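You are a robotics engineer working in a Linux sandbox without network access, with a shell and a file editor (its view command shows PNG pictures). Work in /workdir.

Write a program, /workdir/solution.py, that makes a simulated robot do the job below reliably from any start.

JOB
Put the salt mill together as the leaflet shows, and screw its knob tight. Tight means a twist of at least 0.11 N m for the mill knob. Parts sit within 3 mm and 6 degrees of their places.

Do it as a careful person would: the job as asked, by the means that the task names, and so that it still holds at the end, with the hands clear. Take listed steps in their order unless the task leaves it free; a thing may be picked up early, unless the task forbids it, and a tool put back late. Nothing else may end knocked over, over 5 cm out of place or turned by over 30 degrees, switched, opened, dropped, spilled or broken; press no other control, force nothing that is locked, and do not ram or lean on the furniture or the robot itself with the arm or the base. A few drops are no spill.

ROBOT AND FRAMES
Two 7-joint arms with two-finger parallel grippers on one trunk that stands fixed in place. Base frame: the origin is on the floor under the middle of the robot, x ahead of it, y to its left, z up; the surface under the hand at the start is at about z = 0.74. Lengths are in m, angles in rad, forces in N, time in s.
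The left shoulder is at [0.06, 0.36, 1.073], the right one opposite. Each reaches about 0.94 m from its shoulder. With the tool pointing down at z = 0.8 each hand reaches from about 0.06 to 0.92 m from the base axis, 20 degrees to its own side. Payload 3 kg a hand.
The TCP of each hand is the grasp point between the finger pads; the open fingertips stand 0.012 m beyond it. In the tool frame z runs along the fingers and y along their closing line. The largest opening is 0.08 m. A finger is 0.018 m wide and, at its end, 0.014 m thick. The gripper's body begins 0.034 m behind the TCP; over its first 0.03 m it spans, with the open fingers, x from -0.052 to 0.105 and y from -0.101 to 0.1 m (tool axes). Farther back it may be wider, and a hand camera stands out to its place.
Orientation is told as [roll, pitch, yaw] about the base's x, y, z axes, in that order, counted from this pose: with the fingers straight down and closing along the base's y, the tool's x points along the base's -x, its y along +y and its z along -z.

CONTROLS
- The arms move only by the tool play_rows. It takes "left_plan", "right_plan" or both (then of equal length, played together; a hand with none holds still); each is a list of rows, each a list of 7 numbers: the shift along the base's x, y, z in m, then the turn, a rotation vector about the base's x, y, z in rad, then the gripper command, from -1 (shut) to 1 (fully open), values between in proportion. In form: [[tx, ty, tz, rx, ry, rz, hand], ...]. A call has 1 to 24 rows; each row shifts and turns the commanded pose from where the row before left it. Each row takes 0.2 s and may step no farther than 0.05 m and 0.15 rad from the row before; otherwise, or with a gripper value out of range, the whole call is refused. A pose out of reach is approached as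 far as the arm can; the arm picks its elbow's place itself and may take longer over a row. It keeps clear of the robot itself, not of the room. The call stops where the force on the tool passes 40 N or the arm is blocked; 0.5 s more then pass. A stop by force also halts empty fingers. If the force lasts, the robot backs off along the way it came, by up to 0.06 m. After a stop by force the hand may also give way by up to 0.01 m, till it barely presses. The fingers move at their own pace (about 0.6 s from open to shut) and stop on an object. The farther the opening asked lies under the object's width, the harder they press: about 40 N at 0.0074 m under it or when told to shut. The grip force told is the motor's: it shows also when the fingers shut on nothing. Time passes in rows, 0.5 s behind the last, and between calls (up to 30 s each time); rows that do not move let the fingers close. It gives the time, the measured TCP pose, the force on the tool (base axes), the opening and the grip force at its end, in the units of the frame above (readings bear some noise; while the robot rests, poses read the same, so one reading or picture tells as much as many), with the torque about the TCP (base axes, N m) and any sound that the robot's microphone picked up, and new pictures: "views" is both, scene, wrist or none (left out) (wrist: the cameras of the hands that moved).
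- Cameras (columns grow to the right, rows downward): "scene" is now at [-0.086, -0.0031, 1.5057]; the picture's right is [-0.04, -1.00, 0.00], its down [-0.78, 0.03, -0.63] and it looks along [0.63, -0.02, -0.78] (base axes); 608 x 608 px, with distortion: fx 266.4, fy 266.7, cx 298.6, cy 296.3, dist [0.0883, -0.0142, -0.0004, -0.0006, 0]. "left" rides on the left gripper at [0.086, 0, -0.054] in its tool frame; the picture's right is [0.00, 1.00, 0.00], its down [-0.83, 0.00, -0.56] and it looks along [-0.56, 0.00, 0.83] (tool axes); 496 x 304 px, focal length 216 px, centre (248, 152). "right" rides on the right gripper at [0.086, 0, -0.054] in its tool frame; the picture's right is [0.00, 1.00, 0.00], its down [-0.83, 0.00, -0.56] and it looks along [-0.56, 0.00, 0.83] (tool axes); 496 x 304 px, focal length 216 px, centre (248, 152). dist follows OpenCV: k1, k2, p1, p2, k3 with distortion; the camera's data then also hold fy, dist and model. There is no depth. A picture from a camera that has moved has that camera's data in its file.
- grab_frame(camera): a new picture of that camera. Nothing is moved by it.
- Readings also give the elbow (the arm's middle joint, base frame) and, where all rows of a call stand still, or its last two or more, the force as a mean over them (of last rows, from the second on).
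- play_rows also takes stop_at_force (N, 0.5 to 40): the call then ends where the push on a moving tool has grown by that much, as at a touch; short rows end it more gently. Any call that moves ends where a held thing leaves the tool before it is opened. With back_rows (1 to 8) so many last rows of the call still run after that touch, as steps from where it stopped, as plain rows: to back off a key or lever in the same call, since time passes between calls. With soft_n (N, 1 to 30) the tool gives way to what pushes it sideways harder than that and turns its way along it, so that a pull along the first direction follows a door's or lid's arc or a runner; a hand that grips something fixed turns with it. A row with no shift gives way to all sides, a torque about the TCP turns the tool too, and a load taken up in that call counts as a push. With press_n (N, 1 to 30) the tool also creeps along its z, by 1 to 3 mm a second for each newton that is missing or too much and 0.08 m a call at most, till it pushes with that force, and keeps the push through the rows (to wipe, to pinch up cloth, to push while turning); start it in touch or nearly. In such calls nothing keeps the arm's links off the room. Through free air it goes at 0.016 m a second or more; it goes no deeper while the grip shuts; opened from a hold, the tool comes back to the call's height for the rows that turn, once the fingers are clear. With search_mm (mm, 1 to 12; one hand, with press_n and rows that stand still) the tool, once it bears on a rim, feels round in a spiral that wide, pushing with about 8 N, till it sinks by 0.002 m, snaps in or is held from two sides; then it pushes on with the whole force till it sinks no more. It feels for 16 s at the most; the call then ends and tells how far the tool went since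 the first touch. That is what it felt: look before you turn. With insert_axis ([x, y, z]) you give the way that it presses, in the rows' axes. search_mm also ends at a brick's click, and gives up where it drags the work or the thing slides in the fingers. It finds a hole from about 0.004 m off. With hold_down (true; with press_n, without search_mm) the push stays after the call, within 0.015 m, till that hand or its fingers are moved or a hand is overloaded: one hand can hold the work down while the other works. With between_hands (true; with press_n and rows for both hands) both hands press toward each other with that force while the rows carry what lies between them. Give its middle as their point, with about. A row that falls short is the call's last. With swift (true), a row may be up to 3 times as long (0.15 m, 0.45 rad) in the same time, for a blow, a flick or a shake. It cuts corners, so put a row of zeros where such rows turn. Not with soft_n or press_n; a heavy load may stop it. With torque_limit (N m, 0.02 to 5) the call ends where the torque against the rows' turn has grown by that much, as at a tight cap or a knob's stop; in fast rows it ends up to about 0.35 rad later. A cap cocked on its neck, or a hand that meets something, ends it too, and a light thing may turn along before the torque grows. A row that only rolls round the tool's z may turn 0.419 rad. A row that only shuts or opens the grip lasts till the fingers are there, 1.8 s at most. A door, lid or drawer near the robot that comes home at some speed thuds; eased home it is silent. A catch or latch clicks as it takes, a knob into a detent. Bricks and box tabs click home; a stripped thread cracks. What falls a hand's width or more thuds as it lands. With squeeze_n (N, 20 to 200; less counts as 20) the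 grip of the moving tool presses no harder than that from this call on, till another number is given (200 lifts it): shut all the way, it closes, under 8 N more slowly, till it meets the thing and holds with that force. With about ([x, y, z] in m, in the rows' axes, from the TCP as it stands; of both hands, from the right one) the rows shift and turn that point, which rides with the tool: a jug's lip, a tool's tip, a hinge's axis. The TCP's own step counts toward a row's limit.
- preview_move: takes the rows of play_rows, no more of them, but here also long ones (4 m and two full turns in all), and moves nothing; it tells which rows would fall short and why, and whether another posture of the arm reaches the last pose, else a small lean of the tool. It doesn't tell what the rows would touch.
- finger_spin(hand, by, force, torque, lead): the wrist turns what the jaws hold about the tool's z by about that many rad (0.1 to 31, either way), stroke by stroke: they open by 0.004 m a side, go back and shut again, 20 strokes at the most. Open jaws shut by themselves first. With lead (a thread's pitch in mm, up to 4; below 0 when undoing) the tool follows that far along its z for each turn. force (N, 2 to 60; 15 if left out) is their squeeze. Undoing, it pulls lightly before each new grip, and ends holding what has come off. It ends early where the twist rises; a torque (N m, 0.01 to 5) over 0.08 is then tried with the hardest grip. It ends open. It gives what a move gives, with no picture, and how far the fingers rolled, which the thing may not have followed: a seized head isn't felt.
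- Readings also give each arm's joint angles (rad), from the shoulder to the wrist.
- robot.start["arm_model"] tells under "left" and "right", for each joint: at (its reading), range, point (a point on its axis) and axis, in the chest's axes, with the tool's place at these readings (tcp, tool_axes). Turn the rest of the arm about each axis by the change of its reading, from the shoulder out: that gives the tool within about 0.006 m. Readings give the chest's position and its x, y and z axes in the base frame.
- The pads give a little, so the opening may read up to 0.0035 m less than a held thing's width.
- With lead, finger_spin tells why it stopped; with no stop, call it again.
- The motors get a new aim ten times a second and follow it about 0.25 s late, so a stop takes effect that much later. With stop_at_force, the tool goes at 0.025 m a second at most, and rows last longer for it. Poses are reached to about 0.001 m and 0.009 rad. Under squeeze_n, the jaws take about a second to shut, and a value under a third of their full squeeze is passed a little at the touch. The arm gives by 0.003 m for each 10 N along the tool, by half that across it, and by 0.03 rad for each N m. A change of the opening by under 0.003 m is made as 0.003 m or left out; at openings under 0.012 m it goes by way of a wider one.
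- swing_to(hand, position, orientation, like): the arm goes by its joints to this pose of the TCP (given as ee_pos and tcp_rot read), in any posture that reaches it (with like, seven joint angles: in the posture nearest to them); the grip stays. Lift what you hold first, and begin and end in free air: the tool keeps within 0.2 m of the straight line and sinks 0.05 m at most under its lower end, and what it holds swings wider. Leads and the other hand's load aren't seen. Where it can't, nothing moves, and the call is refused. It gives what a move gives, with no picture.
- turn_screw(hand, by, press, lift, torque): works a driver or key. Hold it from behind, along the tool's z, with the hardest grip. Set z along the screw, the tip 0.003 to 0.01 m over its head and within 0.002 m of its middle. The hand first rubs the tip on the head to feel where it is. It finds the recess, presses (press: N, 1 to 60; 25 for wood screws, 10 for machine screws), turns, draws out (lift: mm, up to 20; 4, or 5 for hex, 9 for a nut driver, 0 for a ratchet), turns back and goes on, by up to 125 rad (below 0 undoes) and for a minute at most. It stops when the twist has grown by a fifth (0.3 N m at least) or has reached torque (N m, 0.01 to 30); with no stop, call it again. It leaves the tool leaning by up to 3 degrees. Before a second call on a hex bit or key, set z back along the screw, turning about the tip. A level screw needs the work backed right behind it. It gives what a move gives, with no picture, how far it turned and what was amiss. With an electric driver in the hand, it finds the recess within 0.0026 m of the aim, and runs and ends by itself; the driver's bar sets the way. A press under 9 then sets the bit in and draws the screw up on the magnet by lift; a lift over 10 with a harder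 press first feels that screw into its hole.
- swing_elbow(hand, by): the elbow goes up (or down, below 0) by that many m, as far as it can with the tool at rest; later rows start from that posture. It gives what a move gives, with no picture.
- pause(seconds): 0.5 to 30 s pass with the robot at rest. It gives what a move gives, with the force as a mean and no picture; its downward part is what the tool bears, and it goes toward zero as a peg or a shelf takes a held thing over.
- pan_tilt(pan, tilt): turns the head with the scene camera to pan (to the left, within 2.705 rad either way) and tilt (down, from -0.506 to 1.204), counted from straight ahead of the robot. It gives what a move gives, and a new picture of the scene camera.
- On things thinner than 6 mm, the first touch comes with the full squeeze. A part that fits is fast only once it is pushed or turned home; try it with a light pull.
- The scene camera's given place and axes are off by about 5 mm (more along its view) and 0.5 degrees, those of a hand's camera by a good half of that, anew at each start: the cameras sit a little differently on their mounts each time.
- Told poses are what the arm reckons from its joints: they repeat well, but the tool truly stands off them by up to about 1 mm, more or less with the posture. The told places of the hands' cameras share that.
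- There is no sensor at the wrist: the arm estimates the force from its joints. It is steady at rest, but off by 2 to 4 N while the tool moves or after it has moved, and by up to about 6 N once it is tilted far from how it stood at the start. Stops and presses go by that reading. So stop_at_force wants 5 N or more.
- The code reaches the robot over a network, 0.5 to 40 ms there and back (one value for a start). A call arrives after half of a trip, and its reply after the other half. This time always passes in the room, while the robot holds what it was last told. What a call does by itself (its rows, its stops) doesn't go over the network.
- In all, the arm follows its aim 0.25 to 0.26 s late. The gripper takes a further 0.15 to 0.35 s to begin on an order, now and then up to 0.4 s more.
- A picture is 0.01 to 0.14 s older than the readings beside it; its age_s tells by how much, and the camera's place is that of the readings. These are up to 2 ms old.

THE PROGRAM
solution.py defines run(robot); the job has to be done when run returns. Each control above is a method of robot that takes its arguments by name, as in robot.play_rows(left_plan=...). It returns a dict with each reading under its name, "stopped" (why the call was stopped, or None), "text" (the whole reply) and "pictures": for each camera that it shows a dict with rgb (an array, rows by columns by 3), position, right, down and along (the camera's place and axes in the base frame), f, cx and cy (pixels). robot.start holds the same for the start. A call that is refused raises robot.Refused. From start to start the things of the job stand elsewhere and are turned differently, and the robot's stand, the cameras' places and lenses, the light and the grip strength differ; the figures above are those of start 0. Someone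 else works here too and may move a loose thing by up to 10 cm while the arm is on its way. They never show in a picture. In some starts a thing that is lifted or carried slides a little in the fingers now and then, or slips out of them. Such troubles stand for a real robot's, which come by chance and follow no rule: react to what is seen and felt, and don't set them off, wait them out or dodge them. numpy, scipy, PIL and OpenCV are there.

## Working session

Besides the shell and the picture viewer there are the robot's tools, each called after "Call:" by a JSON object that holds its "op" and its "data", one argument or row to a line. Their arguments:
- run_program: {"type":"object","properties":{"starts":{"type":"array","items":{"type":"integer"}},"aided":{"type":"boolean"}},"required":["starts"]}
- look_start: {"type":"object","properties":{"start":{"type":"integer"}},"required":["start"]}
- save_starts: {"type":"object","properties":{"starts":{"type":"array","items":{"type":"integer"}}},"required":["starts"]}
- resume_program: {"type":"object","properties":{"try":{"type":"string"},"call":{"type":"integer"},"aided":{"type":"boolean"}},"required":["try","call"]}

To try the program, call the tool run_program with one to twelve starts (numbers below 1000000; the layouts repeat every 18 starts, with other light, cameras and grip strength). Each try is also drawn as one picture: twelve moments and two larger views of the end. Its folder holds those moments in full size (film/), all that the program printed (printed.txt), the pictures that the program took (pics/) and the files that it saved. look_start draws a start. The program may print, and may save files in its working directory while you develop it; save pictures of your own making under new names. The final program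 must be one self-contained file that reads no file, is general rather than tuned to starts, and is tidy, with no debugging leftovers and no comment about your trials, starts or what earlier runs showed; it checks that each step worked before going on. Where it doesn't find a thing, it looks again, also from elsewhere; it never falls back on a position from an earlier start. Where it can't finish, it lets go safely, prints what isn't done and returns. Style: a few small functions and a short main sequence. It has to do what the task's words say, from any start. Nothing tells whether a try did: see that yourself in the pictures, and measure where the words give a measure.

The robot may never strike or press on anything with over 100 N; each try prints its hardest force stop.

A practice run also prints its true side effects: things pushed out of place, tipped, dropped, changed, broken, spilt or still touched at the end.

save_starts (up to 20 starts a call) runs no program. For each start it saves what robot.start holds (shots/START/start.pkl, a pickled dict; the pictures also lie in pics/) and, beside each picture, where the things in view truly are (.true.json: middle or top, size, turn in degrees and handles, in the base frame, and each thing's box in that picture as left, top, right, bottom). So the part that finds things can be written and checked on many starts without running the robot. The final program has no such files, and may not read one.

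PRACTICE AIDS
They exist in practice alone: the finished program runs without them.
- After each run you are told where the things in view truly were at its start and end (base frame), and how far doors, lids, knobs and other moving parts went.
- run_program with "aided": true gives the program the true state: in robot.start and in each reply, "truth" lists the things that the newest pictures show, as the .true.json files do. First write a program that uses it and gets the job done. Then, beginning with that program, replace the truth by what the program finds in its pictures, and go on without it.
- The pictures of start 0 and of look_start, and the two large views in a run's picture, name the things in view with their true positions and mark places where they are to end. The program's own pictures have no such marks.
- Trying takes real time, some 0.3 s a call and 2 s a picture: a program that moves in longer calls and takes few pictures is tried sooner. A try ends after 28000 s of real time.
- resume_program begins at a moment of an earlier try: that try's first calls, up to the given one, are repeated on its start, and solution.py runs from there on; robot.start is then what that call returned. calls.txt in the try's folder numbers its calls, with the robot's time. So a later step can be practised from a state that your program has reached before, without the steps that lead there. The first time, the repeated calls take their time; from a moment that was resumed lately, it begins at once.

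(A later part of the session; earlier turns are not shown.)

Call:
{"op": "run_program", "data": {
  "starts": [140,141,142,143,144,145,146,147,148,149,150,151]
}}

```text
start 140: the program ran to its end; ended at 1103 s after 666 calls; force stops 0; side effects: none; picture: runs/054_start140/film.png
truly, at the start (base frame, m): mill foot middle [0.544, 0.117, 0.821], turned 177.0 degrees; grinding cone middle [0.716, -0.152, 0.749], turned 130.0 degrees; grinding ring middle [0.709, -0.438, 0.75], turned -85.0 degrees; mill spring middle [0.624, -0.096, 0.749], turned 41.0 degrees; mill housing middle [0.718, -0.289, 0.765], turned 176.0 degrees; clear barrel middle [0.603, -0.223, 0.77], turned 8.0 degrees; barrel plate middle [0.688, -0.075, 0.747], turned 60.0 degrees; mill head middle [0.709, 0.177, 0.753], turned -17.0 degrees; mill knob middle [0.508, -0.281, 0.749], turned -126.0 degrees
truly, at the end (base frame, m): mill foot middle [0.547, 0.117, 0.821], turned 180.0 degrees; grinding ring middle [0.547, 0.117, 0.764], turned -68.0 degrees; mill housing middle [0.548, 0.116, 0.779], turned -179.0 degrees; clear barrel middle [0.548, 0.117, 0.827], turned 6.0 degrees; barrel plate middle [0.547, 0.117, 0.858], turned -50.0 degrees; mill head middle [0.547, 0.117, 0.879], turned -16.0 degrees; mill knob middle [0.547, 0.117, 0.901], turned -4.0 degrees; pourer block middle [0.555, 0.78, 0.751], turned -90.0 degrees

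start 141: the program ran to its end; ended at 1129 s after 722 calls; force stops 0; side effects: none; picture: runs/054_start141/film.png
truly, at the start (base frame, m): mill foot middle [0.774, 0.163, 0.821], turned 106.0 degrees; grinding cone middle [0.834, -0.017, 0.749], turned -106.0 degrees; grinding ring middle [0.819, -0.413, 0.75], turned 5.0 degrees; mill spring middle [0.758, -0.142, 0.749], turned 59.0 degrees; mill housing middle [0.708, -0.367, 0.765], turned 5.0 degrees; clear barrel middle [0.6, -0.166, 0.77], turned 45.0 degrees; barrel plate middle [0.697, -0.123, 0.747], turned 165.0 degrees; mill head middle [0.825, -0.136, 0.753], turned 85.0 degrees; mill knob middle [0.675, -0.212, 0.749], turned 14.0 degrees
truly, at the end (base frame, m): mill foot middle [0.46, -0.002, 0.821], turned 100.0 degrees; grinding ring middle [0.459, -0.002, 0.764], turned 31.0 degrees; mill spring middle [0.46, -0.001, 0.782], turned 22.0 degrees; mill housing middle [0.459, -0.002, 0.779], turned 6.0 degrees; clear barrel middle [0.459, -0.001, 0.827], turned 47.0 degrees; barrel plate middle [0.459, -0.002, 0.858], turned -161.0 degrees; mill head middle [0.459, -0.002, 0.879], turned 59.0 degrees; mill knob middle [0.46, -0.002, 0.901], turned 34.0 degrees

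start 142: the program ran to its end; ended at 885 s after 536 calls; force stops 0; side effects: none; picture: runs/054_start142/film.png
truly, at the start (base frame, m): mill foot middle [0.572, 0.18, 0.821], turned 56.0 degrees; grinding cone middle [0.707, -0.201, 0.749], turned -178.0 degrees; grinding ring middle [0.616, -0.254, 0.75], turned -61.0 degrees; mill spring middle [0.765, -0.147, 0.749], turned -35.0 degrees; mill housing middle [0.809, -0.235, 0.765], turned 71.0 degrees; clear barrel middle [0.54, -0.117, 0.77], turned 156.0 degrees; barrel plate middle [0.737, 0.043, 0.747], turned 24.0 degrees; mill head middle [0.636, -0.152, 0.753], turned 86.0 degrees; mill knob middle [0.7, -0.399, 0.749], turned -167.0 degrees
truly, at the end (base frame, m): mill foot middle [0.461, 0.029, 0.821], turned 65.0 degrees; grinding cone middle [0.461, 0.029, 0.763], turned 154.0 degrees; grinding ring middle [0.461, 0.028, 0.764], turned -26.0 degrees; mill housing middle [0.462, 0.029, 0.779], turned 77.0 degrees; clear barrel middle [0.461, 0.029, 0.827], turned 87.0 degrees; barrel plate middle [0.461, 0.029, 0.858], turned -3.0 degrees; mill head middle [0.461, 0.03, 0.879], turned 80.0 degrees; mill knob middle [0.461, 0.029, 0.901], turned 175.0 degrees

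start 143: the program ran to its end; ended at 734 s after 442 calls; force stops 0; side effects: none; picture: runs/054_start143/film.png
truly, at the start (base frame, m): mill foot middle [0.765, -0.317, 0.821], turned -87.0 degrees; grinding cone middle [0.685, 0.069, 0.749], turned 146.0 degrees; grinding ring middle [0.54, -0.353, 0.75], turned -78.0 degrees; mill spring middle [0.668, -0.267, 0.749], turned -52.0 degrees; mill housing middle [0.657, -0.348, 0.765], turned -140.0 degrees; clear barrel middle [0.566, -0.049, 0.77], turned 96.0 degrees; barrel plate middle [0.53, -0.17, 0.747], turned -47.0 degrees; mill head middle [0.557, 0.168, 0.753], turned 8.0 degrees; mill knob middle [0.613, -0.201, 0.749], turned 75.0 degrees; salt mill leaflet middle [0.889, -0.026, 0.873], turned -80.0 degrees
truly, at the end (base frame, m): mill foot middle [0.421, -0.002, 0.821], turned -50.0 degrees; grinding cone middle [0.421, -0.001, 0.763], turned 130.0 degrees; grinding ring middle [0.421, -0.001, 0.764], turned -29.0 degrees; mill housing middle [0.422, -0.001, 0.779], turned -140.0 degrees; clear barrel middle [0.422, -0.002, 0.827], turned 95.0 degrees; barrel plate middle [0.421, -0.001, 0.858], turned -43.0 degrees; mill head middle [0.421, -0.001, 0.879], turned 7.0 degrees; mill knob middle [0.421, -0.002, 0.901], turned 32.0 degrees; pourer block middle [0.555, 0.78, 0.751], turned -90.0 degrees

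start 144: the program ran to its end; ended at 736 s after 440 calls; force stops 0; side effects: none; picture: runs/054_start144/film.png
truly, at the start (base frame, m): mill foot middle [0.678, -0.086, 0.821], turned -164.0 degrees; grinding cone middle [0.579, 0.25, 0.749], turned -19.0 degrees; grinding ring middle [0.587, 0.133, 0.75], turned -85.0 degrees; mill spring middle [0.643, 0.198, 0.749], turned -124.0 degrees; mill housing middle [0.826, -0.351, 0.765], turned -156.0 degrees; clear barrel middle [0.673, 0.087, 0.77], turned 153.0 degrees; barrel plate middle [0.587, -0.179, 0.747], turned 10.0 degrees; mill head middle [0.726, 0.231, 0.753], turned -59.0 degrees; mill knob middle [0.702, -0.253, 0.749], turned -19.0 degrees; salt mill leaflet middle [0.919, -0.015, 0.873], turned -87.0 degrees
truly, at the end (base frame, m): mill foot middle [0.46, 0.0, 0.821], turned -168.0 degrees; grinding cone middle [0.46, -0.001, 0.763], turned 11.0 degrees; grinding ring middle [0.46, -0.001, 0.764], turned -85.0 degrees; mill housing middle [0.46, 0.001, 0.779], turned -98.0 degrees; clear barrel middle [0.46, 0.0, 0.827], turned 152.0 degrees; barrel plate middle [0.46, 0.0, 0.858], turned 5.0 degrees; mill head middle [0.46, 0.0, 0.879], turned -73.0 degrees; mill knob middle [0.46, 0.0, 0.901], turned -60.0 degrees

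start 145: the program ran to its end; ended at 817 s after 514 calls; force stops 0; side effects: none; picture: runs/054_start145/film.png
truly, at the start (base frame, m): mill foot middle [0.752, -0.099, 0.821], turned 63.0 degrees; grinding cone middle [0.631, 0.237, 0.749], turned -140.0 degrees; grinding ring middle [0.553, 0.113, 0.75], turned -43.0 degrees; mill spring middle [0.64, -0.101, 0.749], turned -3.0 degrees; mill housing middle [0.541, -0.196, 0.765], turned 78.0 degrees; clear barrel middle [0.659, 0.016, 0.77], turned 179.0 degrees; barrel plate middle [0.778, -0.442, 0.747], turned -146.0 degrees; mill head middle [0.862, 0.185, 0.753], turned 18.0 degrees; mill knob middle [0.804, -0.332, 0.749], turned 47.0 degrees
truly, at the end (base frame, m): mill foot middle [0.461, -0.003, 0.821], turned 93.0 degrees; grinding cone middle [0.46, -0.002, 0.763], turned -87.0 degrees; grinding ring middle [0.461, -0.003, 0.764], turned -45.0 degrees; mill housing middle [0.461, -0.002, 0.779], turned 72.0 degrees; clear barrel middle [0.461, -0.002, 0.827], turned -176.0 degrees; barrel plate middle [0.461, -0.002, 0.858], turned -128.0 degrees; mill head middle [0.461, -0.002, 0.879], turned -26.0 degrees; mill knob middle [0.461, -0.003, 0.901], turned 54.0 degrees

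start 146: the program ran to its end; ended at 797 s after 467 calls; force stops 0; side effects: none; picture: runs/054_start146/film.png
truly, at the start (base frame, m): mill foot middle [0.662, -0.186, 0.821], turned -41.0 degrees; grinding cone middle [0.598, -0.061, 0.749], turned 8.0 degrees; grinding ring middle [0.46, -0.157, 0.75], turned 132.0 degrees; mill spring middle [0.698, -0.032, 0.749], turned 143.0 degrees; mill housing middle [0.717, -0.344, 0.765], turned 54.0 degrees; clear barrel middle [0.723, 0.098, 0.77], turned -86.0 degrees; barrel plate middle [0.577, -0.444, 0.747], turned 17.0 degrees; mill head middle [0.618, 0.113, 0.753], turned 86.0 degrees; mill knob middle [0.575, -0.272, 0.749], turned 125.0 degrees
truly, at the end (base frame, m): mill foot middle [0.46, -0.002, 0.821], turned -7.0 degrees; grinding ring middle [0.46, -0.003, 0.764], turned 128.0 degrees; mill housing middle [0.46, -0.003, 0.779], turned 65.0 degrees; clear barrel middle [0.46, -0.003, 0.827], turned -122.0 degrees; barrel plate middle [0.46, -0.003, 0.858], turned 23.0 degrees; mill head middle [0.46, -0.003, 0.879], turned 83.0 degrees; mill knob middle [0.46, -0.002, 0.901], turned 78.0 degrees; pourer block middle [0.555, 0.78, 0.751], turned -90.0 degrees

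start 147: the program ran to its end; ended at 1290 s after 785 calls; force stops 0; side effects: none; picture: runs/054_start147/film.png
truly, at the start (base frame, m): mill foot middle [0.617, -0.142, 0.821], turned 7.0 degrees; grinding cone middle [0.594, 0.156, 0.749], turned 98.0 degrees; grinding ring middle [0.695, -0.056, 0.75], turned -69.0 degrees; mill spring middle [0.749, -0.149, 0.749], turned -148.0 degrees; mill housing middle [0.442, -0.038, 0.765], turned -135.0 degrees; clear barrel middle [0.618, 0.07, 0.77], turned 111.0 degrees; barrel plate middle [0.676, -0.388, 0.747], turned -57.0 degrees; mill head middle [0.578, 0.311, 0.753], turned -31.0 degrees; mill knob middle [0.563, -0.037, 0.749], turned 42.0 degrees
truly, at the end (base frame, m): mill foot middle [0.441, 0.118, 0.821], turned 3.0 degrees; grinding cone middle [0.441, 0.118, 0.763], turned 93.0 degrees; grinding ring middle [0.44, 0.118, 0.764], turned -57.0 degrees; mill housing middle [0.442, 0.118, 0.779], turned -22.0 degrees; clear barrel middle [0.442, 0.118, 0.827], turned -125.0 degrees; barrel plate middle [0.441, 0.118, 0.858], turned -45.0 degrees; mill head middle [0.441, 0.118, 0.879], turned -25.0 degrees; mill knob middle [0.441, 0.118, 0.901], turned 11.0 degrees

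start 148: the program ran to its end; ended at 932 s after 591 calls; force stops 0; side effects: none; picture: runs/054_start148/film.png
truly, at the start (base frame, m): mill foot middle [0.73, 0.169, 0.821], turned -18.0 degrees; grinding cone middle [0.652, -0.09, 0.749], turned 136.0 degrees; grinding ring middle [0.496, -0.202, 0.75], turned -136.0 degrees; mill spring middle [0.758, 0.009, 0.749], turned 93.0 degrees; mill housing middle [0.601, -0.284, 0.765], turned 147.0 degrees; clear barrel middle [0.614, -0.186, 0.77], turned -76.0 degrees; barrel plate middle [0.773, -0.423, 0.747], turned -46.0 degrees; mill head middle [0.466, 0.035, 0.753], turned -95.0 degrees; mill knob middle [0.687, -0.296, 0.749], turned -120.0 degrees
truly, at the end (base frame, m): mill foot middle [0.363, -0.094, 0.821], turned -37.0 degrees; grinding ring middle [0.362, -0.095, 0.764], turned -170.0 degrees; mill housing middle [0.363, -0.095, 0.779], turned -171.0 degrees; clear barrel middle [0.363, -0.096, 0.827], turned -66.0 degrees; barrel plate middle [0.363, -0.095, 0.858], turned 37.0 degrees; mill head middle [0.362, -0.095, 0.879], turned -92.0 degrees; mill knob middle [0.363, -0.094, 0.901], turned -49.0 degrees

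start 149: the program ran to its end; ended at 718 s after 436 calls; force stops 0; side effects: none; picture: runs/054_start149/film.png
truly, at the start (base frame, m): mill foot middle [0.697, -0.199, 0.821], turned -94.0 degrees; grinding cone middle [0.739, 0.313, 0.749], turned -64.0 degrees; grinding ring middle [0.47, -0.219, 0.75], turned -25.0 degrees; mill spring middle [0.57, -0.125, 0.749], turned -1.0 degrees; mill housing middle [0.72, -0.324, 0.765], turned -122.0 degrees; clear barrel middle [0.728, -0.083, 0.77], turned 121.0 degrees; barrel plate middle [0.87, -0.439, 0.747], turned -173.0 degrees; mill head middle [0.733, 0.119, 0.753], turned 3.0 degrees; mill knob middle [0.622, -0.269, 0.749], turned 15.0 degrees; salt mill leaflet middle [0.896, -0.12, 0.873], turned -88.0 degrees
truly, at the end (base frame, m): mill foot middle [0.461, -0.002, 0.821], turned -58.0 degrees; grinding ring middle [0.461, -0.001, 0.764], turned -33.0 degrees; mill housing middle [0.461, -0.002, 0.779], turned -99.0 degrees; clear barrel middle [0.462, -0.001, 0.827], turned 125.0 degrees; barrel plate middle [0.461, -0.001, 0.858], turned -113.0 degrees; mill head middle [0.461, -0.002, 0.879], turned -35.0 degrees; mill knob middle [0.461, -0.002, 0.901], turned -21.0 degrees

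start 150: the program ran to its end; ended at 728 s after 446 calls; force stops 0; side effects: none; picture: runs/054_start150/film.png
truly, at the start (base frame, m): mill foot middle [0.561, 0.017, 0.821], turned 25.0 degrees; grinding cone middle [0.817, 0.229, 0.749], turned -19.0 degrees; grinding ring middle [0.614, -0.167, 0.75], turned 76.0 degrees; mill spring middle [0.647, -0.263, 0.749], turned -81.0 degrees; mill housing middle [0.724, -0.061, 0.765], turned 59.0 degrees; clear barrel middle [0.717, 0.036, 0.77], turned 75.0 degrees; barrel plate middle [0.737, -0.39, 0.747], turned -69.0 degrees; mill head middle [0.558, 0.201, 0.753], turned -59.0 degrees; mill knob middle [0.647, -0.305, 0.749], turned 49.0 degrees
truly, at the end (base frame, m): mill foot middle [0.561, 0.016, 0.821], turned 37.0 degrees; grinding cone middle [0.56, 0.016, 0.763], turned -52.0 degrees; grinding ring middle [0.561, 0.016, 0.764], turned 80.0 degrees; mill spring middle [0.561, 0.016, 0.782], turned -52.0 degrees; mill housing middle [0.562, 0.016, 0.779], turned 76.0 degrees; clear barrel middle [0.562, 0.017, 0.827], turned 70.0 degrees; barrel plate middle [0.562, 0.017, 0.858], turned -42.0 degrees; mill head middle [0.561, 0.017, 0.879], turned -58.0 degrees; mill knob middle [0.561, 0.016, 0.901], turned 10.0 degrees

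start 151: the program ran to its end; ended at 718 s after 425 calls; force stops 0; side effects: none; picture: runs/054_start151/film.png
truly, at the start (base frame, m): mill foot middle [0.595, -0.153, 0.821], turned -15.0 degrees; grinding cone middle [0.756, -0.081, 0.749], turned 171.0 degrees; grinding ring middle [0.762, 0.053, 0.75], turned 17.0 degrees; mill spring middle [0.796, 0.183, 0.749], turned -102.0 degrees; mill housing middle [0.856, -0.372, 0.765], turned 58.0 degrees; clear barrel middle [0.858, 0.102, 0.77], turned 58.0 degrees; barrel plate middle [0.716, -0.252, 0.747], turned -89.0 degrees; mill head middle [0.664, 0.002, 0.753], turned -49.0 degrees; mill knob middle [0.723, -0.366, 0.749], turned -10.0 degrees
truly, at the end (base frame, m): mill foot middle [0.463, 0.002, 0.821], turned -13.0 degrees; grinding cone middle [0.462, 0.002, 0.763], turned 171.0 degrees; grinding ring middle [0.463, 0.002, 0.764], turned 43.0 degrees; mill housing middle [0.463, 0.003, 0.779], turned 114.0 degrees; clear barrel middle [0.463, 0.003, 0.827], turned 64.0 degrees; barrel plate middle [0.463, 0.002, 0.858], turned -83.0 degrees; mill head middle [0.463, 0.002, 0.879], turned -42.0 degrees; mill knob middle [0.463, 0.002, 0.901], turned -38.0 degrees
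```

```bash
cd /workdir && cmp solution.py final_b.py && echo same && wc solution.py && ls runs | tail -15 && ls runs/054_start147 && wc -l runs/054_start*/calls.txt && for s in 140 141 142 143 144 145 146 147 148 149 150 151; do echo $s $(cat runs/054_start$s/printed.txt | wc -c); done
```

```text
same
 1351  8277 64895 solution.py
049_start139
050_start133
051_start133
054_start140
054_start141
054_start142
054_start143
054_start144
054_start145
054_start146
054_start147
054_start148
054_start149
054_start150
054_start151
calls.txt
film
film.png
pics
printed.txt
solution.py
   666 runs/054_start140/calls.txt
   722 runs/054_start141/calls.txt
   536 runs/054_start142/calls.txt
   442 runs/054_start143/calls.txt
   440 runs/054_start144/calls.txt
   514 runs/054_start145/calls.txt
   467 runs/054_start146/calls.txt
   785 runs/054_start147/calls.txt
   591 runs/054_start148/calls.txt
   436 runs/054_start149/calls.txt
   446 runs/054_start150/calls.txt
   425 runs/054_start151/calls.txt
  6470 total
140 0
141 0
142 0
143 0
144 0
145 0
146 0
147 0
148 0
149 0
150 0
151 0
```

```bash
cd /workdir && cat solution.py
```

```text
"""Assemble the salt mill on its shaft, in the leaflet's order, and screw its knob tight."""
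import itertools
import math
from collections import namedtuple
from contextlib import suppress
from functools import partial

import cv2
import numpy as np
from scipy.interpolate import interp1d
from scipy.optimize import least_squares
from scipy.spatial.distance import cdist
from scipy.spatial.transform import Rotation

TABLE = 0.74
TIP = TABLE + 0.163            # top of the shaft
UP = np.array([0.0, 0.0, 1.0])
LEAN = math.radians(45)        # leaning so, the hand passes the shaft and its camera looks down on it
LOWEST = 0.813                 # leaning so, the camera stays just over the shaft's tip
CLEAR = 0.985                  # height at which the hand and its load pass over the mill

# Outer radius, height, width between the jaws, height of the TCP over the underside when held,
# and height of the underside over the table when put on. Listed in the leaflet's order.
Part = namedtuple("Part", "radius height width grasp seat")
PARTS = {
    "foot": Part(0.0370, 0.014, 0.006, 0.139, 0.0),
    "cone": Part(0.0130, 0.019, 0.026, 0.017, 0.014),
    "ring": Part(0.0200, 0.020, 0.040, 0.017, 0.014),
    "spring": Part(0.0063, 0.019, 0.013, 0.017, 0.033),
    "housing": Part(0.0285, 0.050, 0.057, 0.046, 0.014),
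    "barrel": Part(0.0240, 0.060, 0.048, 0.050, 0.057),
    "plate": Part(0.0265, 0.015, 0.053, 0.017, 0.111),
    "head": Part(0.0290, 0.026, 0.058, 0.017, 0.126),
    "knob": Part(0.0130, 0.018, 0.026, 0.017, 0.158),
}
FINGERTIP = 0.012              # the fingers reach so far beyond the TCP
THREAD = 0.006                 # screwing takes the knob so much farther down


class Trouble(Exception):
    """A step can't be finished."""


class Cramped(Trouble):
    """There is no room for a hand."""


# ---------------------------------------------------------------- arms

# Place of the TCP, heading of the tool's x (not wrapped; pi where the yaw reads zero) and lean, camera side up.
Pose = namedtuple("Pose", "p heading lean")
# A part's width between the jaws, and the hand's lean and height at which the part is set on the table.
Hold = namedtuple("Hold", "width lean z")
UPRIGHT = np.diag([-1.0, 1.0, -1.0])       # the tool's axes where roll, pitch and yaw read zero


def flat(angle):
    return np.array([math.cos(angle), math.sin(angle), 0.0])


def bearing(way):
    return math.atan2(way[1], way[0])


def wrap(angle):
    return (angle + math.pi) % (2 * math.pi) - math.pi


def at(xy, z):
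    return np.array([xy[0], xy[1], z])


def level(pose, z):
    return pose._replace(p=at(pose.p, z))


def shifted(pose, ahead, left=0.0):
    return pose._replace(p=pose.p + ahead * flat(pose.heading) + left * flat(pose.heading + math.pi / 2))


def tool_axes(pose):
    x = math.cos(pose.lean) * flat(pose.heading) + math.sin(pose.lean) * UP
    z = math.sin(pose.lean) * flat(pose.heading) - math.cos(pose.lean) * UP
    return np.column_stack([x, np.cross(z, x), z])


def along(poses, step, turn):
    """The straight way through some poses, cut into pieces of at most step and turn."""
    way = poses[:1]
    for a, b in zip(poses, poses[1:]):
        angle = math.hypot(b.heading - a.heading, b.lean - a.lean)
        n = math.ceil(max(np.linalg.norm(b.p - a.p) / step, angle / turn, 0.5))
        way += [Pose(*(u + (v - u) * k / n for u, v in zip(a, b))) for k in range(1, n + 1)]
    return way


class Chain:
    """The kinematics of one arm."""

    def __init__(self, model, chest):
        self.zero = np.array(model["at"])
        self.low, self.high = np.array(model["range"]).T
        self.axes = np.array(model["axis"])
        self.axes /= np.linalg.norm(self.axes, axis=1)[:, None]
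        self.points = np.array(model["point"]) + chest
        self.tcp = np.array(model["tcp"]) + chest
        self.tool = Rotation.from_matrix(np.array(model["tool_axes"]).T).as_matrix()

    def forward(self, q):
        """The TCP, the tool's axes, and a point and the axis of each joint."""
        turns = Rotation.from_rotvec(self.axes * (q - self.zero)[:, None]).as_matrix()
        rot, shift, points, axes = np.eye(3), np.zeros(3), np.empty((7, 3)), np.empty((7, 3))
        for i in range(7):
            points[i], axes[i] = rot @ self.points[i] + shift, rot @ self.axes[i]
            rot = rot @ turns[i]
            shift = points[i] - rot @ self.points[i]
        return rot @ self.tcp + shift, rot @ self.tool, points, axes

    def inverse(self, pose, q):
        """Joint angles near q that reach the pose well within their ranges, or None."""
        goal = tool_axes(pose)
        for _ in range(30):
            tcp, tool, points, axes = self.forward(q)
            error = np.r_[pose.p - tcp, 0.3 * Rotation.from_matrix(goal @ tool.T).as_rotvec()]
            jac = np.vstack([np.cross(axes, tcp - points).T, 0.3 * axes.T])
            inv = jac.T @ np.linalg.inv(jac @ jac.T + 1e-4 * np.eye(6))
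            ease = -0.3 * ((2 * q - self.low - self.high) / (self.high - self.low)) ** 7
            ease[2] -= 0.2 * q[2]
            step = inv @ error + ease - inv @ (jac @ ease)
            q = np.clip(q + step * min(1.0, 0.3 / np.abs(step).max()), self.low, self.high)
            if np.linalg.norm(error) < 1e-3:
                return q if self.margin(q) > 0.05 else None
        return None

    def margin(self, q):
        """How far the nearest joint is from its end; a stretched elbow or wrist counts as one."""
        return min(np.minimum(q - self.low, self.high - q).min(), q[3] - 0.45, q[5] - 0.05)


class Arm:
    """One arm with its gripper and camera."""

    def __init__(self, robot, side):
        self.robot, self.side = robot, side
        self.chain = Chain(robot.start["arm_model"][side], np.array(robot.start["chest position"]))
        self.shoulder = self.chain.points[0]
        self.sign = math.copysign(1, self.shoulder[1])
        self.home = Pose(np.array([0.33, 0.62 * self.sign, 1.1]), math.pi + 0.7 * self.sign, 0.0)
        self.reply = robot.start
        self.heading, self.grip = math.pi, 1.0
        self.load = None       # name of the part in the jaws
        self.hold = None       # how it is held
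        self.mounts = []       # measures of how far the camera sits off its told place

    def read(self, name):
        return np.array(self.reply[f"{self.side}_{name}"])

    @property
    def axes(self):
        return Rotation.from_euler("xyz", self.read("tcp_rot")).as_matrix() @ UPRIGHT

    @property
    def pose(self):
        x, y, z = self.axes.T
        heading = self.heading + wrap(math.atan2(y[0], -y[1]) - self.heading)
        return Pose(self.read("ee_pos"), heading, math.atan2(x[2], -z[2]))

    @property
    def joints(self):
        return self.read("joint angles")

    @property
    def width(self):
        return float(self.read("width"))

    def facing(self, xy):
        """The heading at which a hand at a place faces its shoulder."""
        return bearing(xy[:2] - self.shoulder[:2]) + math.pi

    def drawn_in(self, pose):
        """The pose at a reach where the hand can turn every way."""
        return pose._replace(p=at(self.shoulder - 0.55 * flat(self.facing(pose.p)), pose.p[2]))

    def play(self, rows, **options):
        self.reply = self.robot.play_rows(**{f"{self.side}_plan": rows}, **options)
        if "left the tool" in (self.reply["stopped"] or ""):
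            self.load = None
        return self.reply["stopped"]

    def move(self, *goals, step=0.04, turn=0.12, **options):
        """Go straight from pose to pose. Returns whether the hand got there."""
        poses = along([self.pose, *goals], step, turn)
        axes = [self.axes] + [tool_axes(pose) for pose in poses[1:]]
        rows = [[*(b.p - a.p).tolist(), *Rotation.from_matrix(v @ u.T).as_rotvec().tolist(), self.grip]
                for a, b, u, v in zip(poses, poses[1:], axes, axes[1:])]
        for first in range(0, len(rows), 24):
            stopped = self.play(rows[first:first + 24], **options)
            self.heading = poses[min(first + 12, len(rows))].heading
            self.heading = self.pose.heading
            if stopped:
                return False
        return self.is_at(goals[-1], 0.01)

    def is_at(self, goal, tolerance):
        turned = Rotation.from_matrix(self.axes @ tool_axes(goal).T).magnitude()
        return np.linalg.norm(self.pose.p - goal.p) < tolerance and turned < 15 * tolerance

    def settle(self, goal):
        """Go to a nearby pose and trim away what is left of the error."""
        for _ in range(4):
            if self.is_at(goal, 0.0004) or not self.move(goal, step=0.015, turn=0.06):
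                break
        return self.is_at(goal, 0.002)

    def lower(self, goal):
        """Go slowly, and stop at a touch. Returns whether the hand got there untouched."""
        return self.move(goal, step=0.005, stop_at_force=6)

    def rise(self):
        if self.pose.p[2] < CLEAR - 0.002:
            self.move(level(self.pose, CLEAR), step=0.03)

    def swing(self, goal, joints):
        """Go to a pose by the joints."""
        angles = Rotation.from_matrix(tool_axes(goal) @ UPRIGHT).as_euler("xyz")
        self.reply = self.robot.swing_to(hand=self.side, position=goal.p.tolist(), orientation=angles.tolist(),
                                         like=joints.tolist())
        self.heading = goal.heading

    def spin(self, **options):
        """Turn what is between the jaws stroke by stroke. Returns why that ended early."""
        wrist = self.joints[6]
        self.reply = self.robot.finger_spin(hand=self.side, **options)
        self.heading += self.sign * (self.joints[6] - wrist)
        return self.reply["stopped"] or ""

    def jaws(self, width, **options):
        self.grip = min(1.0, max(-1.0, width / 0.04 - 1))
        self.play([[0.0] * 6 + [self.grip]], **options)

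    def wait(self, seconds=0.5):
        self.reply = self.robot.pause(seconds=seconds)

    def holds(self):
        return self.load is not None and 0.8 * self.hold.width - 0.002 < self.width < self.hold.width + 0.002

    def look(self):
        """A new picture. With the jaws wide open it also serves to measure the camera's place."""
        self.wait()
        view = View(self.robot.grab_frame(camera=self.side)["pictures"][self.side])
        if self.width > 0.079:
            error, share = mount_error(view, self.pose.p, self.axes)
            self.mounts += [error] * int(share > 0.8)
        if not self.mounts:
            raise Trouble(f"the {self.side} camera doesn't make out its fingers")
        view.position += np.median(self.mounts, axis=0) @ view.axes
        return view
# ---------------------------------------------------------------- clearance and planning

# The hand as balls (x, y, z, radius in mm, tool frame): body, side block, camera and wrist.
HAND = 1e-3 * np.array(
    [(0, y, z, 24) for y in range(-80, 81, 20) for z in (-58, -80, -95)]
    + [(-42, y, z, 14) for y in (-8, 8) for z in (-56, -75)]
    + [(35, 0, -92, 7), (50, 0, -86, 7), (65, 0, -81, 7), (91, 0, -68, 19)]
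    + [(0, 0, z, 47) for z in (-140, -175, -215, -255)] + [(-25, y, -140, 32) for y in (-60, 60)])
FINGER = 1e-3 * np.array([(0, 7, 2, 11), (0, 14, -15, 12), (0, 18, -30, 13)])
CARD_WIDTH, CARD_DEPTH, CARD_HEIGHT = 0.42, 0.19, 0.265

Way = namedtuple("Way", "gap margin")
Stance = namedtuple("Stance", "arm pose")


def any_side(arm, xy):
    """The headings that a hand can take at a place."""
    return arm.facing(xy) + np.radians(np.arange(-150, 151, 15))


def own_side(arm, xy):
    """Headings at which the forearm leaves room for the other hand over it."""
    return arm.facing(xy) + arm.sign * np.radians([105, 120])


def only(*headings):
    return lambda arm, xy: [arm.facing(xy) + wrap(heading - arm.facing(xy)) for heading in headings]


def balls(arm, pose, q, opening):
    """The fingers, the hand and the forearm as balls in the base frame."""
    finger = FINGER + [0, opening / 2, 0, 0]
    hand = np.vstack([finger, finger * [1, -1, 1, 1], HAND])
    _, _, joints, axes = arm.chain.forward(q)
    forearm = np.linspace(joints[3], joints[4], 7)
    bulge = forearm[3:] - 0.08 * arm.sign * axes[5]        # it reaches round the inner side of the wrist
    centres = np.vstack([hand[:, :3] @ tool_axes(pose).T + pose.p, forearm, bulge])
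    return centres, np.r_[hand[:, 3], np.full(11, 0.065)]


def whole_arm(arm, pose, q):
    """The arm from its stand to its fingers as balls."""
    centres, radii = balls(arm, pose, q, 0.08)
    upper = np.linspace(arm.shoulder, arm.chain.forward(q)[2][3], 5)
    column = np.linspace(arm.shoulder, at(arm.shoulder, TABLE), 5)
    return np.vstack([centres, upper, column]), np.r_[radii, np.full(10, 0.13)]


class Bench:
    """The arms, and where things stand: the loose parts, the foot with what is on it, the leaflet."""

    def __init__(self, robot):
        self.arms = [Arm(robot, "left"), Arm(robot, "right")]
        self.resting = {arm: whole_arm(arm, arm.home, posture(arm, arm.home)) for arm in self.arms}
        self.places, self.built = {}, []
        self.current = None    # the part that has been taken up and is not yet seen to sit
        self.unsure = set()    # parts that may have toppled
        self.card = None       # middle of the leaflet's lower edge, and the heading it leans in
        self.front = None      # x of the table's front edge
        self.latest, self.failed = None, []    # the stance in use, and those that led to trouble

    def other(self, arm):
        return self.arms[arm is self.arms[0]]

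    def mount(self, name):
        """Note that a part is on the shaft."""
        self.places.pop(name, None)
        self.built.append(name)

    def profiles(self):
        """The profile of each thing that stands on the table; the foot's takes in what is built on it."""
        profiles = {name: LOOKS[name].profile for name in PARTS if name not in self.built}
        profiles["foot"] = profiles["foot"] + [(radius, z + 1e3 * PARTS[name].seat) for name in self.built
                                               for radius, z in LOOKS[name].profile if radius > 20]
        return profiles

    def grasp_height(self, name):
        """The TCP's height to grasp a part on the table; the foot is taken by its shaft, over what is built on it."""
        tops = [PARTS[other].seat + PARTS[other].height for other in self.built if name == "foot"]
        return TABLE + max(PARTS[name].grasp, max(tops, default=0) + FINGERTIP + 0.003)

    def posts(self, skip):
        """Upright cylinders (x, y, radius, top) that stand in for the parts."""
        posts = []
        for name, xy in self.places.items():
            if name not in skip:
                stack = [(PARTS[name].radius, PARTS[name].height)]
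                if name == "foot":
                    stack += [(PARTS[n].radius, PARTS[n].seat + PARTS[n].height) for n in self.built]
                    stack.append((0.003, TIP - TABLE))
< truncated lines 348-1027 >
...aslant(bench, arm)], name, bench.places[name])


def examine(bench, name, expected):
    """Look down on a part from close by. Returns the way its top points."""
    part = PARTS[name]
    hover = TABLE + max(part.height, 2 * part.radius) + 0.035
    for _ in range(4):
        xy = bench.places[name]
        arm, pose = bench.take(bench.stance(bench.arms, xy, lean, down_to(hover), 0.08, [name]) for lean in LEANS)
        call_up(bench, arm, pose)
        arm.jaws(0.08)
        arm.move(level(pose, hover))
        view, near = arm.look(), around(xy, 0.04, 0.0013)
        bench.places[name], top = find_lie(view, name, xy, near[bench.room(near, name) > 0.003], expected)
        if math.dist(bench.places[name], xy) < 0.012:
            if abs(top[2]) < 1:
                return top
            return -UP if is_upside_down(bench, arm, view, name) else UP
    raise Trouble(f"the {name} doesn't lie still")


def grips_to_raise(name, xy, top):
    """Grips for a part that lies on its side: some that stand it up, then some that only move it."""
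    part, way, grips = PARTS[name], bearing(top), []
    lying, standing = (max(FLOOR, TABLE + z) for z in (part.radius, part.height / 2 + 0.006))
    for heading in [way] + [way + math.pi] * (name in PLAIN):
        point = at(xy, lying) + 0.006 * flat(heading)
        grips += [Grip(point, BACKWARD, only(heading), Hold(part.width, FORWARD, standing)),
                  Grip(point, FORWARD, only(heading + math.pi), Hold(part.width, BACKWARD, standing))]
    by_flanks = part.width, lying, only(way, way + math.pi)
    by_ends = part.height, max(FLOOR, TABLE + 2 * part.radius - 0.008), only(way + math.pi / 2, way - math.pi / 2)
    return grips + [Grip(at(xy, z), lean, headings, Hold(width, lean, z))
                    for width, z, headings in (by_flanks, by_ends) for lean in LEANS[::-1]]


def grips_to_flip(name, xy):
    """Grips for a part that stands on its top: one that tips it over, then some that only move it."""
    part = PARTS[name]
    point = at(xy, TABLE + part.grasp)
    if name == "plate":        # it doesn't stay on its side, so it is tipped on past that
        tipped = Hold(part.width, math.radians(75), TABLE + 0.043)
    elif name == "head":       # it is top-heavy, and stays on its side only if it is laid down flush
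        tipped = Hold(part.width, BACKWARD + math.pi / 2, TABLE + part.radius - 0.003)
    else:
        tipped = Hold(part.width, FORWARD, max(FLOOR, TABLE + part.radius))
    return [Grip(point, BACKWARD, any_side, tipped),
            *(Grip(point, lean, any_side, Hold(part.width, lean, point[2])) for lean in LEANS)]


def carry(bench, name, top, grips):
    """Carry a part to a free place by the first grip that has room, and don't lay it with its top to the mill,
    where no hand could tip it. Returns the way its top then points."""
    stances = [bench.stance(bench.arms, point[:2], lean, down_to(point[2]), opening(hold.width), [name], headings)
               for point, lean, headings, hold in grips]
    arm, pose = bench.take(stances)
    grip = next(grip for grip, stance in zip(grips, stances) if stance)
    call_up(bench, arm, pose)
    arm.jaws(opening(grip.hold.width))
    arm.move(level(pose, grip.point[2] + 0.05))
    lift(Stance(arm, level(pose, grip.point[2])), name, grip.hold)
    held = top @ tool_axes(pose)

    def pointing_off(arm, xy):
        away = flat(bearing(xy - bench.places["foot"]))
        return [heading for heading in any_side(arm, xy)
                if tool_axes(Pose(xy, heading, grip.hold.lean)) @ held @ away > -0.25]

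    put_aside(bench, arm, pointing_off)
    bench.failed += [bench.latest] * (grip.lean == grip.hold.lean)
    return arm.axes @ held


def set_upright(bench, name):
    """Tip a part over, about a quarter turn at a time, till it is seen to stand the right way up."""
    top = UP
    for _ in range(7):
        top = examine(bench, name, top)
        if top[2] == 1:
            return
        xy = bench.places[name]
        top = carry(bench, name, top, grips_to_flip(name, xy) if top[2] == -1 else grips_to_raise(name, xy, top))
    raise Trouble(f"the {name} can't be stood up")


# ---------------------------------------------------------------- the steps of the job

STEEP = math.radians(68)       # leaning so, the hand gets all the way down beside the shaft
LEVEL = math.radians(82)
BACK = 0.125                   # from so far back the hand's camera sees the whole mill


def make_room(bench):
    """Bring the foot to where both hands can work round it."""
    if bench.workroom(bench.places["foot"][None], "foot") < 0.10:
        put_aside(bench, pick(bench, "foot", LEANS[::-1]))


def come_to_mill(bench, arms, lean, way, gape, headings=any_side):
    """Bring a hand to where it sees the mill and has room for a way there. Returns its stance over the shaft."""
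    way, skip = [(-BACK, CLEAR, 0), *way], ["foot"] + [arm.load for arm in bench.arms]
    for _ in range(3):
        arm, pose = bench.take([bench.stance(arms, bench.places["foot"], lean, way, gape, skip, headings)])
        call_up(bench, arm, pose)
        if sight(bench, arm, "foot") < 0.015:
            return Stance(arm, pose._replace(p=at(bench.places["foot"], CLEAR)))
    raise Trouble("the mill doesn't stand still")


def aim(bench, arm, pose):
    """Look at the held part and at the shaft's tip from both sides.
    Returns the pose that sets the part's underside on the middle of the tip."""
    over, tips, offsets = level(pose, TIP + 0.018 + PARTS[arm.load].grasp), [], []
    for shift in ((-0.045, 0.06), (-0.045, -0.06), (-0.07, -0.04), (-0.07, 0.04)):
        if not arm.move(shifted(over, *shift)) or not arm.holds():
            raise Trouble(f"the {arm.load} slipped out or met something")
        view = arm.look()
        tips += [tip for tip in [find_tip(view, bench.places["foot"])] if tip is not None]
        offsets += [offset for offset, share in [find_held(view, arm.load, arm.pose)] if share > 0.25]
        pairs = [pair for pair in itertools.combinations(tips, 2) if math.dist(*pair) < 0.002]
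        if pairs and offsets:
            bench.places["foot"] = np.mean(pairs[0], axis=0)
            return pose._replace(p=at(bench.places["foot"], TIP) - offsets[-1])
    raise Trouble(f"the shaft's tip or the {arm.load} in the jaws isn't made out")


def thread(bench, arm, pose, depth):
    """Lower the held part over the shaft till its underside is depth below the tip, or as far as the hand can go."""
    for nudge in (0.0, 0.0, 0.0012, -0.0012):
        on_tip = shifted(aim(bench, arm, pose), nudge)
        low = max(LOWEST, on_tip.p[2] - depth)
        arm.move(level(on_tip, on_tip.p[2] + 0.018))
        arm.settle(level(on_tip, on_tip.p[2] + 0.006))
        arm.lower(level(on_tip, max(LOWEST, low - 0.002)))
        if arm.pose.p[2] < low + min(0.01, depth / 2) or not arm.holds():
            return
        arm.move(level(on_tip, on_tip.p[2] + 0.018), step=0.02)
    raise Trouble(f"the {arm.load} doesn't go on the shaft")


def eye_height(name):
    return TABLE + PARTS[name].seat + PARTS[name].height + 0.085


def put_on(bench, name):
    """Put one part on the shaft."""
    bench.current = name
    if name in bench.unsure:
        set_upright(bench, name)
    part, arm = PARTS[name], fetch(bench, name)
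    low = max(LOWEST, TABLE + part.seat + part.grasp)
    way = [(-BACK, eye_height(name), 0), (0, TIP + part.grasp, 0), (0, low, 0)]
    thread(bench, arm, come_to_mill(bench, [arm], LEAN, way, opening(part.width)).pose, TIP - TABLE - part.seat)
    let_go(arm)
    bench.mount(name)


def check_seat(bench, name):
    """See that a part has gone down the shaft to its seat."""
    arm, pose = bench.latest
    if not arm.is_at(pose._replace(p=at(bench.places["foot"], CLEAR)), 0.02):
        arm, pose = come_to_mill(bench, bench.arms, LEAN, [(-BACK, eye_height(name), 0)], 0.08)
    pose = shifted(pose._replace(p=at(bench.places["foot"], CLEAR)), -BACK)
    arm.move(pose, level(pose, eye_height(name)))
    over = find_seat(arm.look(), name, bench.places["foot"])
    if over is None or abs(over) > 0.008:
        raise Trouble(f"the {name} isn't seen on its seat")


def centre_cone(bench):
    """Feel that the cone is down on the square, turning it till it is, and leave it in the middle of its play."""
    over, on = TABLE + 0.048, TABLE + 0.037
    arm, pose = come_to_mill(bench, bench.arms, STEEP, [(0, CLEAR, 0), (0, on, 0), (0, on, 0.3)], 0.04)

    def beside(z, turn=0.0):
        return shifted(Pose(at(pose.p, z), pose.heading + turn, STEEP), -0.003)

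    arm.jaws(0.04)
    arm.move(beside(CLEAR), beside(over + 0.03))
    for _ in range(8):
        arm.settle(beside(over))
        arm.jaws(0.013, squeeze_n=20)
        if arm.width < 0.015:
            break
        arm.move(beside(over, 0.3), turn=0.05)
        arm.jaws(0.035)
    else:
        raise Trouble("the cone doesn't go down on its square")
    arm.jaws(0.035)
    arm.settle(beside(on))
    arm.jaws(0, squeeze_n=20)
    if not (arm.move(beside(on, 0.3), turn=0.05) and arm.settle(beside(on, 0.13)) and 0.016 < arm.width < 0.028):
        raise Trouble("the cone isn't felt on the shaft")
    let_go(arm)


def steady(bench):
    """Hold the mill by its housing and press it on the table. Returns the arm that does."""
    z = TABLE + 0.06
    arm, pose = come_to_mill(bench, bench.arms, LEVEL, [(-0.09, z, 0), (0, z, 0)], 0.08, own_side)
    grip = shifted(level(pose, z), -0.002)
    arm.jaws(0.08)
    if not (arm.move(shifted(grip, -0.09), shifted(grip, -0.04)) and arm.lower(grip)):
        raise Trouble("the fingers meet something on the way to the housing")
    arm.jaws(0, squeeze_n=40)
    arm.wait()
    if abs(arm.width - PARTS["housing"].width) > 0.004:
        raise Trouble("the housing isn't in the jaws")
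    arm.play([[0.0] * 6 + [arm.grip]] * 10, press_n=15, insert_axis=[0, 0, -1], hold_down=True)
    return arm


def locate_knob(bench, arm, pose):
    """The pose over the middle of the knob, from two looks that agree."""
    near, lines = at(bench.places["foot"], TABLE + PARTS["knob"].seat - THREAD / 2), []
    for turn in (0.8, -0.8, -0.3, 0.3):
        arm.move(Pose(near + 0.05 * UP, pose.heading + turn, 0.0))
        view = arm.look()
        lines += [(view.position, point) for point in [find_knob(view, near)] if point is not None]
        for point, miss in map(crossing, itertools.combinations(lines, 2)):
            if miss < 0.001 and math.dist(point, near) < 0.01:
                return pose._replace(p=at(point, arm.pose.p[2]))
    raise Trouble("the knob isn't seen on the shaft")


def feel_knob(arm, over):
    """Touch the knob's top with shut fingers. Returns how far it has yet to be screwed down."""
    screwed_down = TABLE + PARTS["knob"].seat - THREAD + PARTS["knob"].height + FINGERTIP
    arm.move(over)
    arm.jaws(0)
    arm.settle(level(over, screwed_down + THREAD + 0.004))
    untouched = arm.move(level(over, screwed_down - 0.006), step=0.001, stop_at_force=6)
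    left = arm.pose.p[2] - screwed_down
    arm.move(over)
    arm.jaws(0.05)
    if untouched:
        raise Trouble("the knob isn't felt on the shaft")
    return left


def screw_knob(bench):
    """With the mill held by one hand, spin the knob down with the other, well past the twist asked for."""
    arm = bench.other(steady(bench))
    way = [(0, CLEAR, 0), (0, TIP, -1.0), (0, TIP, 1.0)]
    _, pose = bench.take([bench.stance([arm], bench.places["foot"], 0.0, way, 0.05, ["foot"])])
    travel(bench, arm, pose)
    arm.jaws(0.05)
    over = locate_knob(bench, arm, pose)
    grip = level(over, TABLE + PARTS["knob"].seat - THREAD + feel_knob(arm, over) + 0.016)
    if not (arm.settle(level(grip, grip.p[2] + 0.025)) and arm.lower(grip) and arm.settle(grip)):
        raise Trouble("the fingers meet something on the way down to the knob")
    if not any("twist" in arm.spin(by=31, force=15, torque=0.2, lead=1) for _ in range(8)):
        raise Trouble("the knob doesn't get tight")
    arm.jaws(0, squeeze_n=30)
    arm.move(arm.pose._replace(heading=arm.pose.heading - 0.3), turn=0.05)
    arm.jaws(0.05)
    arm.move(level(arm.pose, over.p[2]))
    if feel_knob(arm, over._replace(heading=arm.pose.heading)) > THREAD / 2:
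        raise Trouble("the knob isn't all the way down")


def fit_part(bench, name):
    """Put a part on, unless it is there already, and make sure of it."""
    if name not in bench.built:
        put_on(bench, name)
    {"cone": centre_cone, "knob": screw_knob}.get(name, partial(check_seat, name=name))(bench)
    bench.current = None


# ---------------------------------------------------------------- the job

def withdraw(bench):
    """Free both hands, the upper one first: let go of the mill, go home, and put down what is carried."""
    for arm in sorted(bench.arms, key=lambda arm: arm.pose.lean):
        if arm.pose.lean > STEEP + 0.1 and arm.pose.p[2] < TIP:
            arm.move(level(arm.pose, arm.pose.p[2] + 0.005))
            arm.jaws(0.08)
            arm.move(shifted(arm.pose, -0.09))
        elif not arm.holds():
            arm.load = None
            arm.jaws(max(arm.width + 0.016, 0.045))
        go_home(bench, arm)
    for arm in bench.arms:
        if arm.load:
            put_aside(bench, arm)


def make_way(bench):
    """Move away whatever crowds the part in question, or the mill, the most."""
    sites = [name for name in (bench.current, "foot") if name in bench.places]
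    neighbours = [(math.dist(bench.places[site], xy), name) for site in sites
                  for name, xy in bench.places.items() if name not in (site, bench.current)]
    distance, nearest = min(neighbours, default=(1.0, None))
    if distance < 0.13:
        put_aside(bench, pick(bench, nearest, LEANS[::-1] if nearest == "foot" else LEANS))


def persist(robot, bench, step):
    """Do a step; after trouble free the hands, look over the table and try it afresh. Returns the last trouble."""
    reason = None
    for _ in range(10):
        try:
            if reason:
                withdraw(bench)
            if reason and step not in (survey, withdraw):
                survey(bench)
                if isinstance(reason, Cramped):
                    make_way(bench)
            return step(bench)
        except (Trouble, robot.Refused) as trouble:
            reason = trouble
            bench.failed += [bench.latest] * (bench.latest is not None)
    return reason


def run(robot):
    bench = Bench(robot)
    steps = {"find the parts": survey, "make room round the foot": make_room}
    steps |= {f"fit the {name}": partial(fit_part, name=name) for name in PARTS if name != "foot"}
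    for index, step in enumerate(steps.values()):
        if reason := persist(robot, bench, step):
            print(f"Stopped, as {reason}. Not done: {'; '.join(list(steps)[index:])}.")
            break
    if reason := persist(robot, bench, withdraw):
        print(f"The hands aren't clear, as {reason}.")
```

```bash
cd /workdir && head -30 runs/054_start147/calls.txt && grep -c . runs/054_start147/calls.txt && grep -i -E "left the|thud|stop" runs/054_start1*/calls.txt | grep -v stop_at_force | head -20; ls runs/054_start147/pics | head; cat runs/054_start147/pics/$(ls runs/054_start147/pics | grep json | sed -n 5p); sed -n 1,60p data.py
```

```text
1 2.7 s play_rows
2 6.7 s play_rows
3 7.4 s play_rows
4 8.4 s pause
5 8.4 s grab_frame
6 11.2 s play_rows
7 11.9 s play_rows
8 12.9 s pause
9 12.9 s grab_frame
10 18.1 s play_rows
11 21.3 s play_rows
12 22.0 s play_rows
13 23.1 s pause
14 23.1 s grab_frame
15 25.8 s play_rows
16 26.5 s play_rows
17 27.5 s pause
18 27.5 s grab_frame
19 38.0 s play_rows
20 43.4 s play_rows
21 44.8 s play_rows
22 45.5 s play_rows
23 46.5 s pause
24 46.5 s grab_frame
25 47.5 s play_rows
26 48.6 s pause
27 48.6 s grab_frame
28 49.5 s play_rows
29 50.2 s play_rows
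30 50.9 s play_rows
785
000_left.json
000_left.png
000_right.json
000_right.png
000_scene.json
000_scene.png
006_left.json
006_left.png
011_left.json
011_left.png
{"position": [0.6003, -0.1302, 1.1949], "right": [-1.0, -0.0051, 0.0016], "down": [-0.0051, 1.0, -0.0048], "along": [-0.0015, -0.0048, -1.0], "f": 216.2, "cx": 248.0, "cy": 152.0, "age_s": 0.096}import pickle,glob,numpy as np,cv2,re
_c={}
def run(r):
    if r not in _c:
        _c[r]=pickle.load(open(f'runs/{r}/log.pkl','rb'))
        for l in _c[r]:
            if l['pic']['rgb'].ndim<3: l['pic']['rgb']=cv2.imdecode(l['pic']['rgb'],1)
    return _c[r]
RUNS=[p.split('/')[1] for p in sorted(glob.glob('runs/*/log.pkl')) if int(p.split('/')[1][:3])>=15]
def entries(tag=None,name=None,runs=None):
    for r in runs or RUNS:
        for i,l in enumerate(run(r)):
            if (tag is None or l['tag'] in ([tag] if isinstance(tag,str) else tag)) and (name is None or l['name'] in ([name] if isinstance(name,str) else name)):
                l['id']=f"{r[:3]}_{r.split('start')[1]}:{i}"; l['run']=r
                yield l
def tile(name,ims,cols,labels=None):
    H=max(i.shape[0] for i in ims);W=max(i.shape[1] for i in ims); out=[]
    for k,i in enumerate(ims):
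        if i.ndim==2: i=cv2.cvtColor(i,cv2.COLOR_GRAY2RGB)
        i=cv2.copyMakeBorder(np.ascontiguousarray(i),0,H-i.shape[0]+2,0,W-i.shape[1]+2,0)
        if labels: cv2.putText(i,str(labels[k]),(2,11),0,0.4,(255,255,0),1)
        out.append(i)
    while len(out)%cols: out.append(np.zeros_like(out[0]))
    cv2.imwrite(name,np.vstack([np.hstack(out[i:i+cols]) for i in range(0,len(out),cols)])[...,::-1])
```

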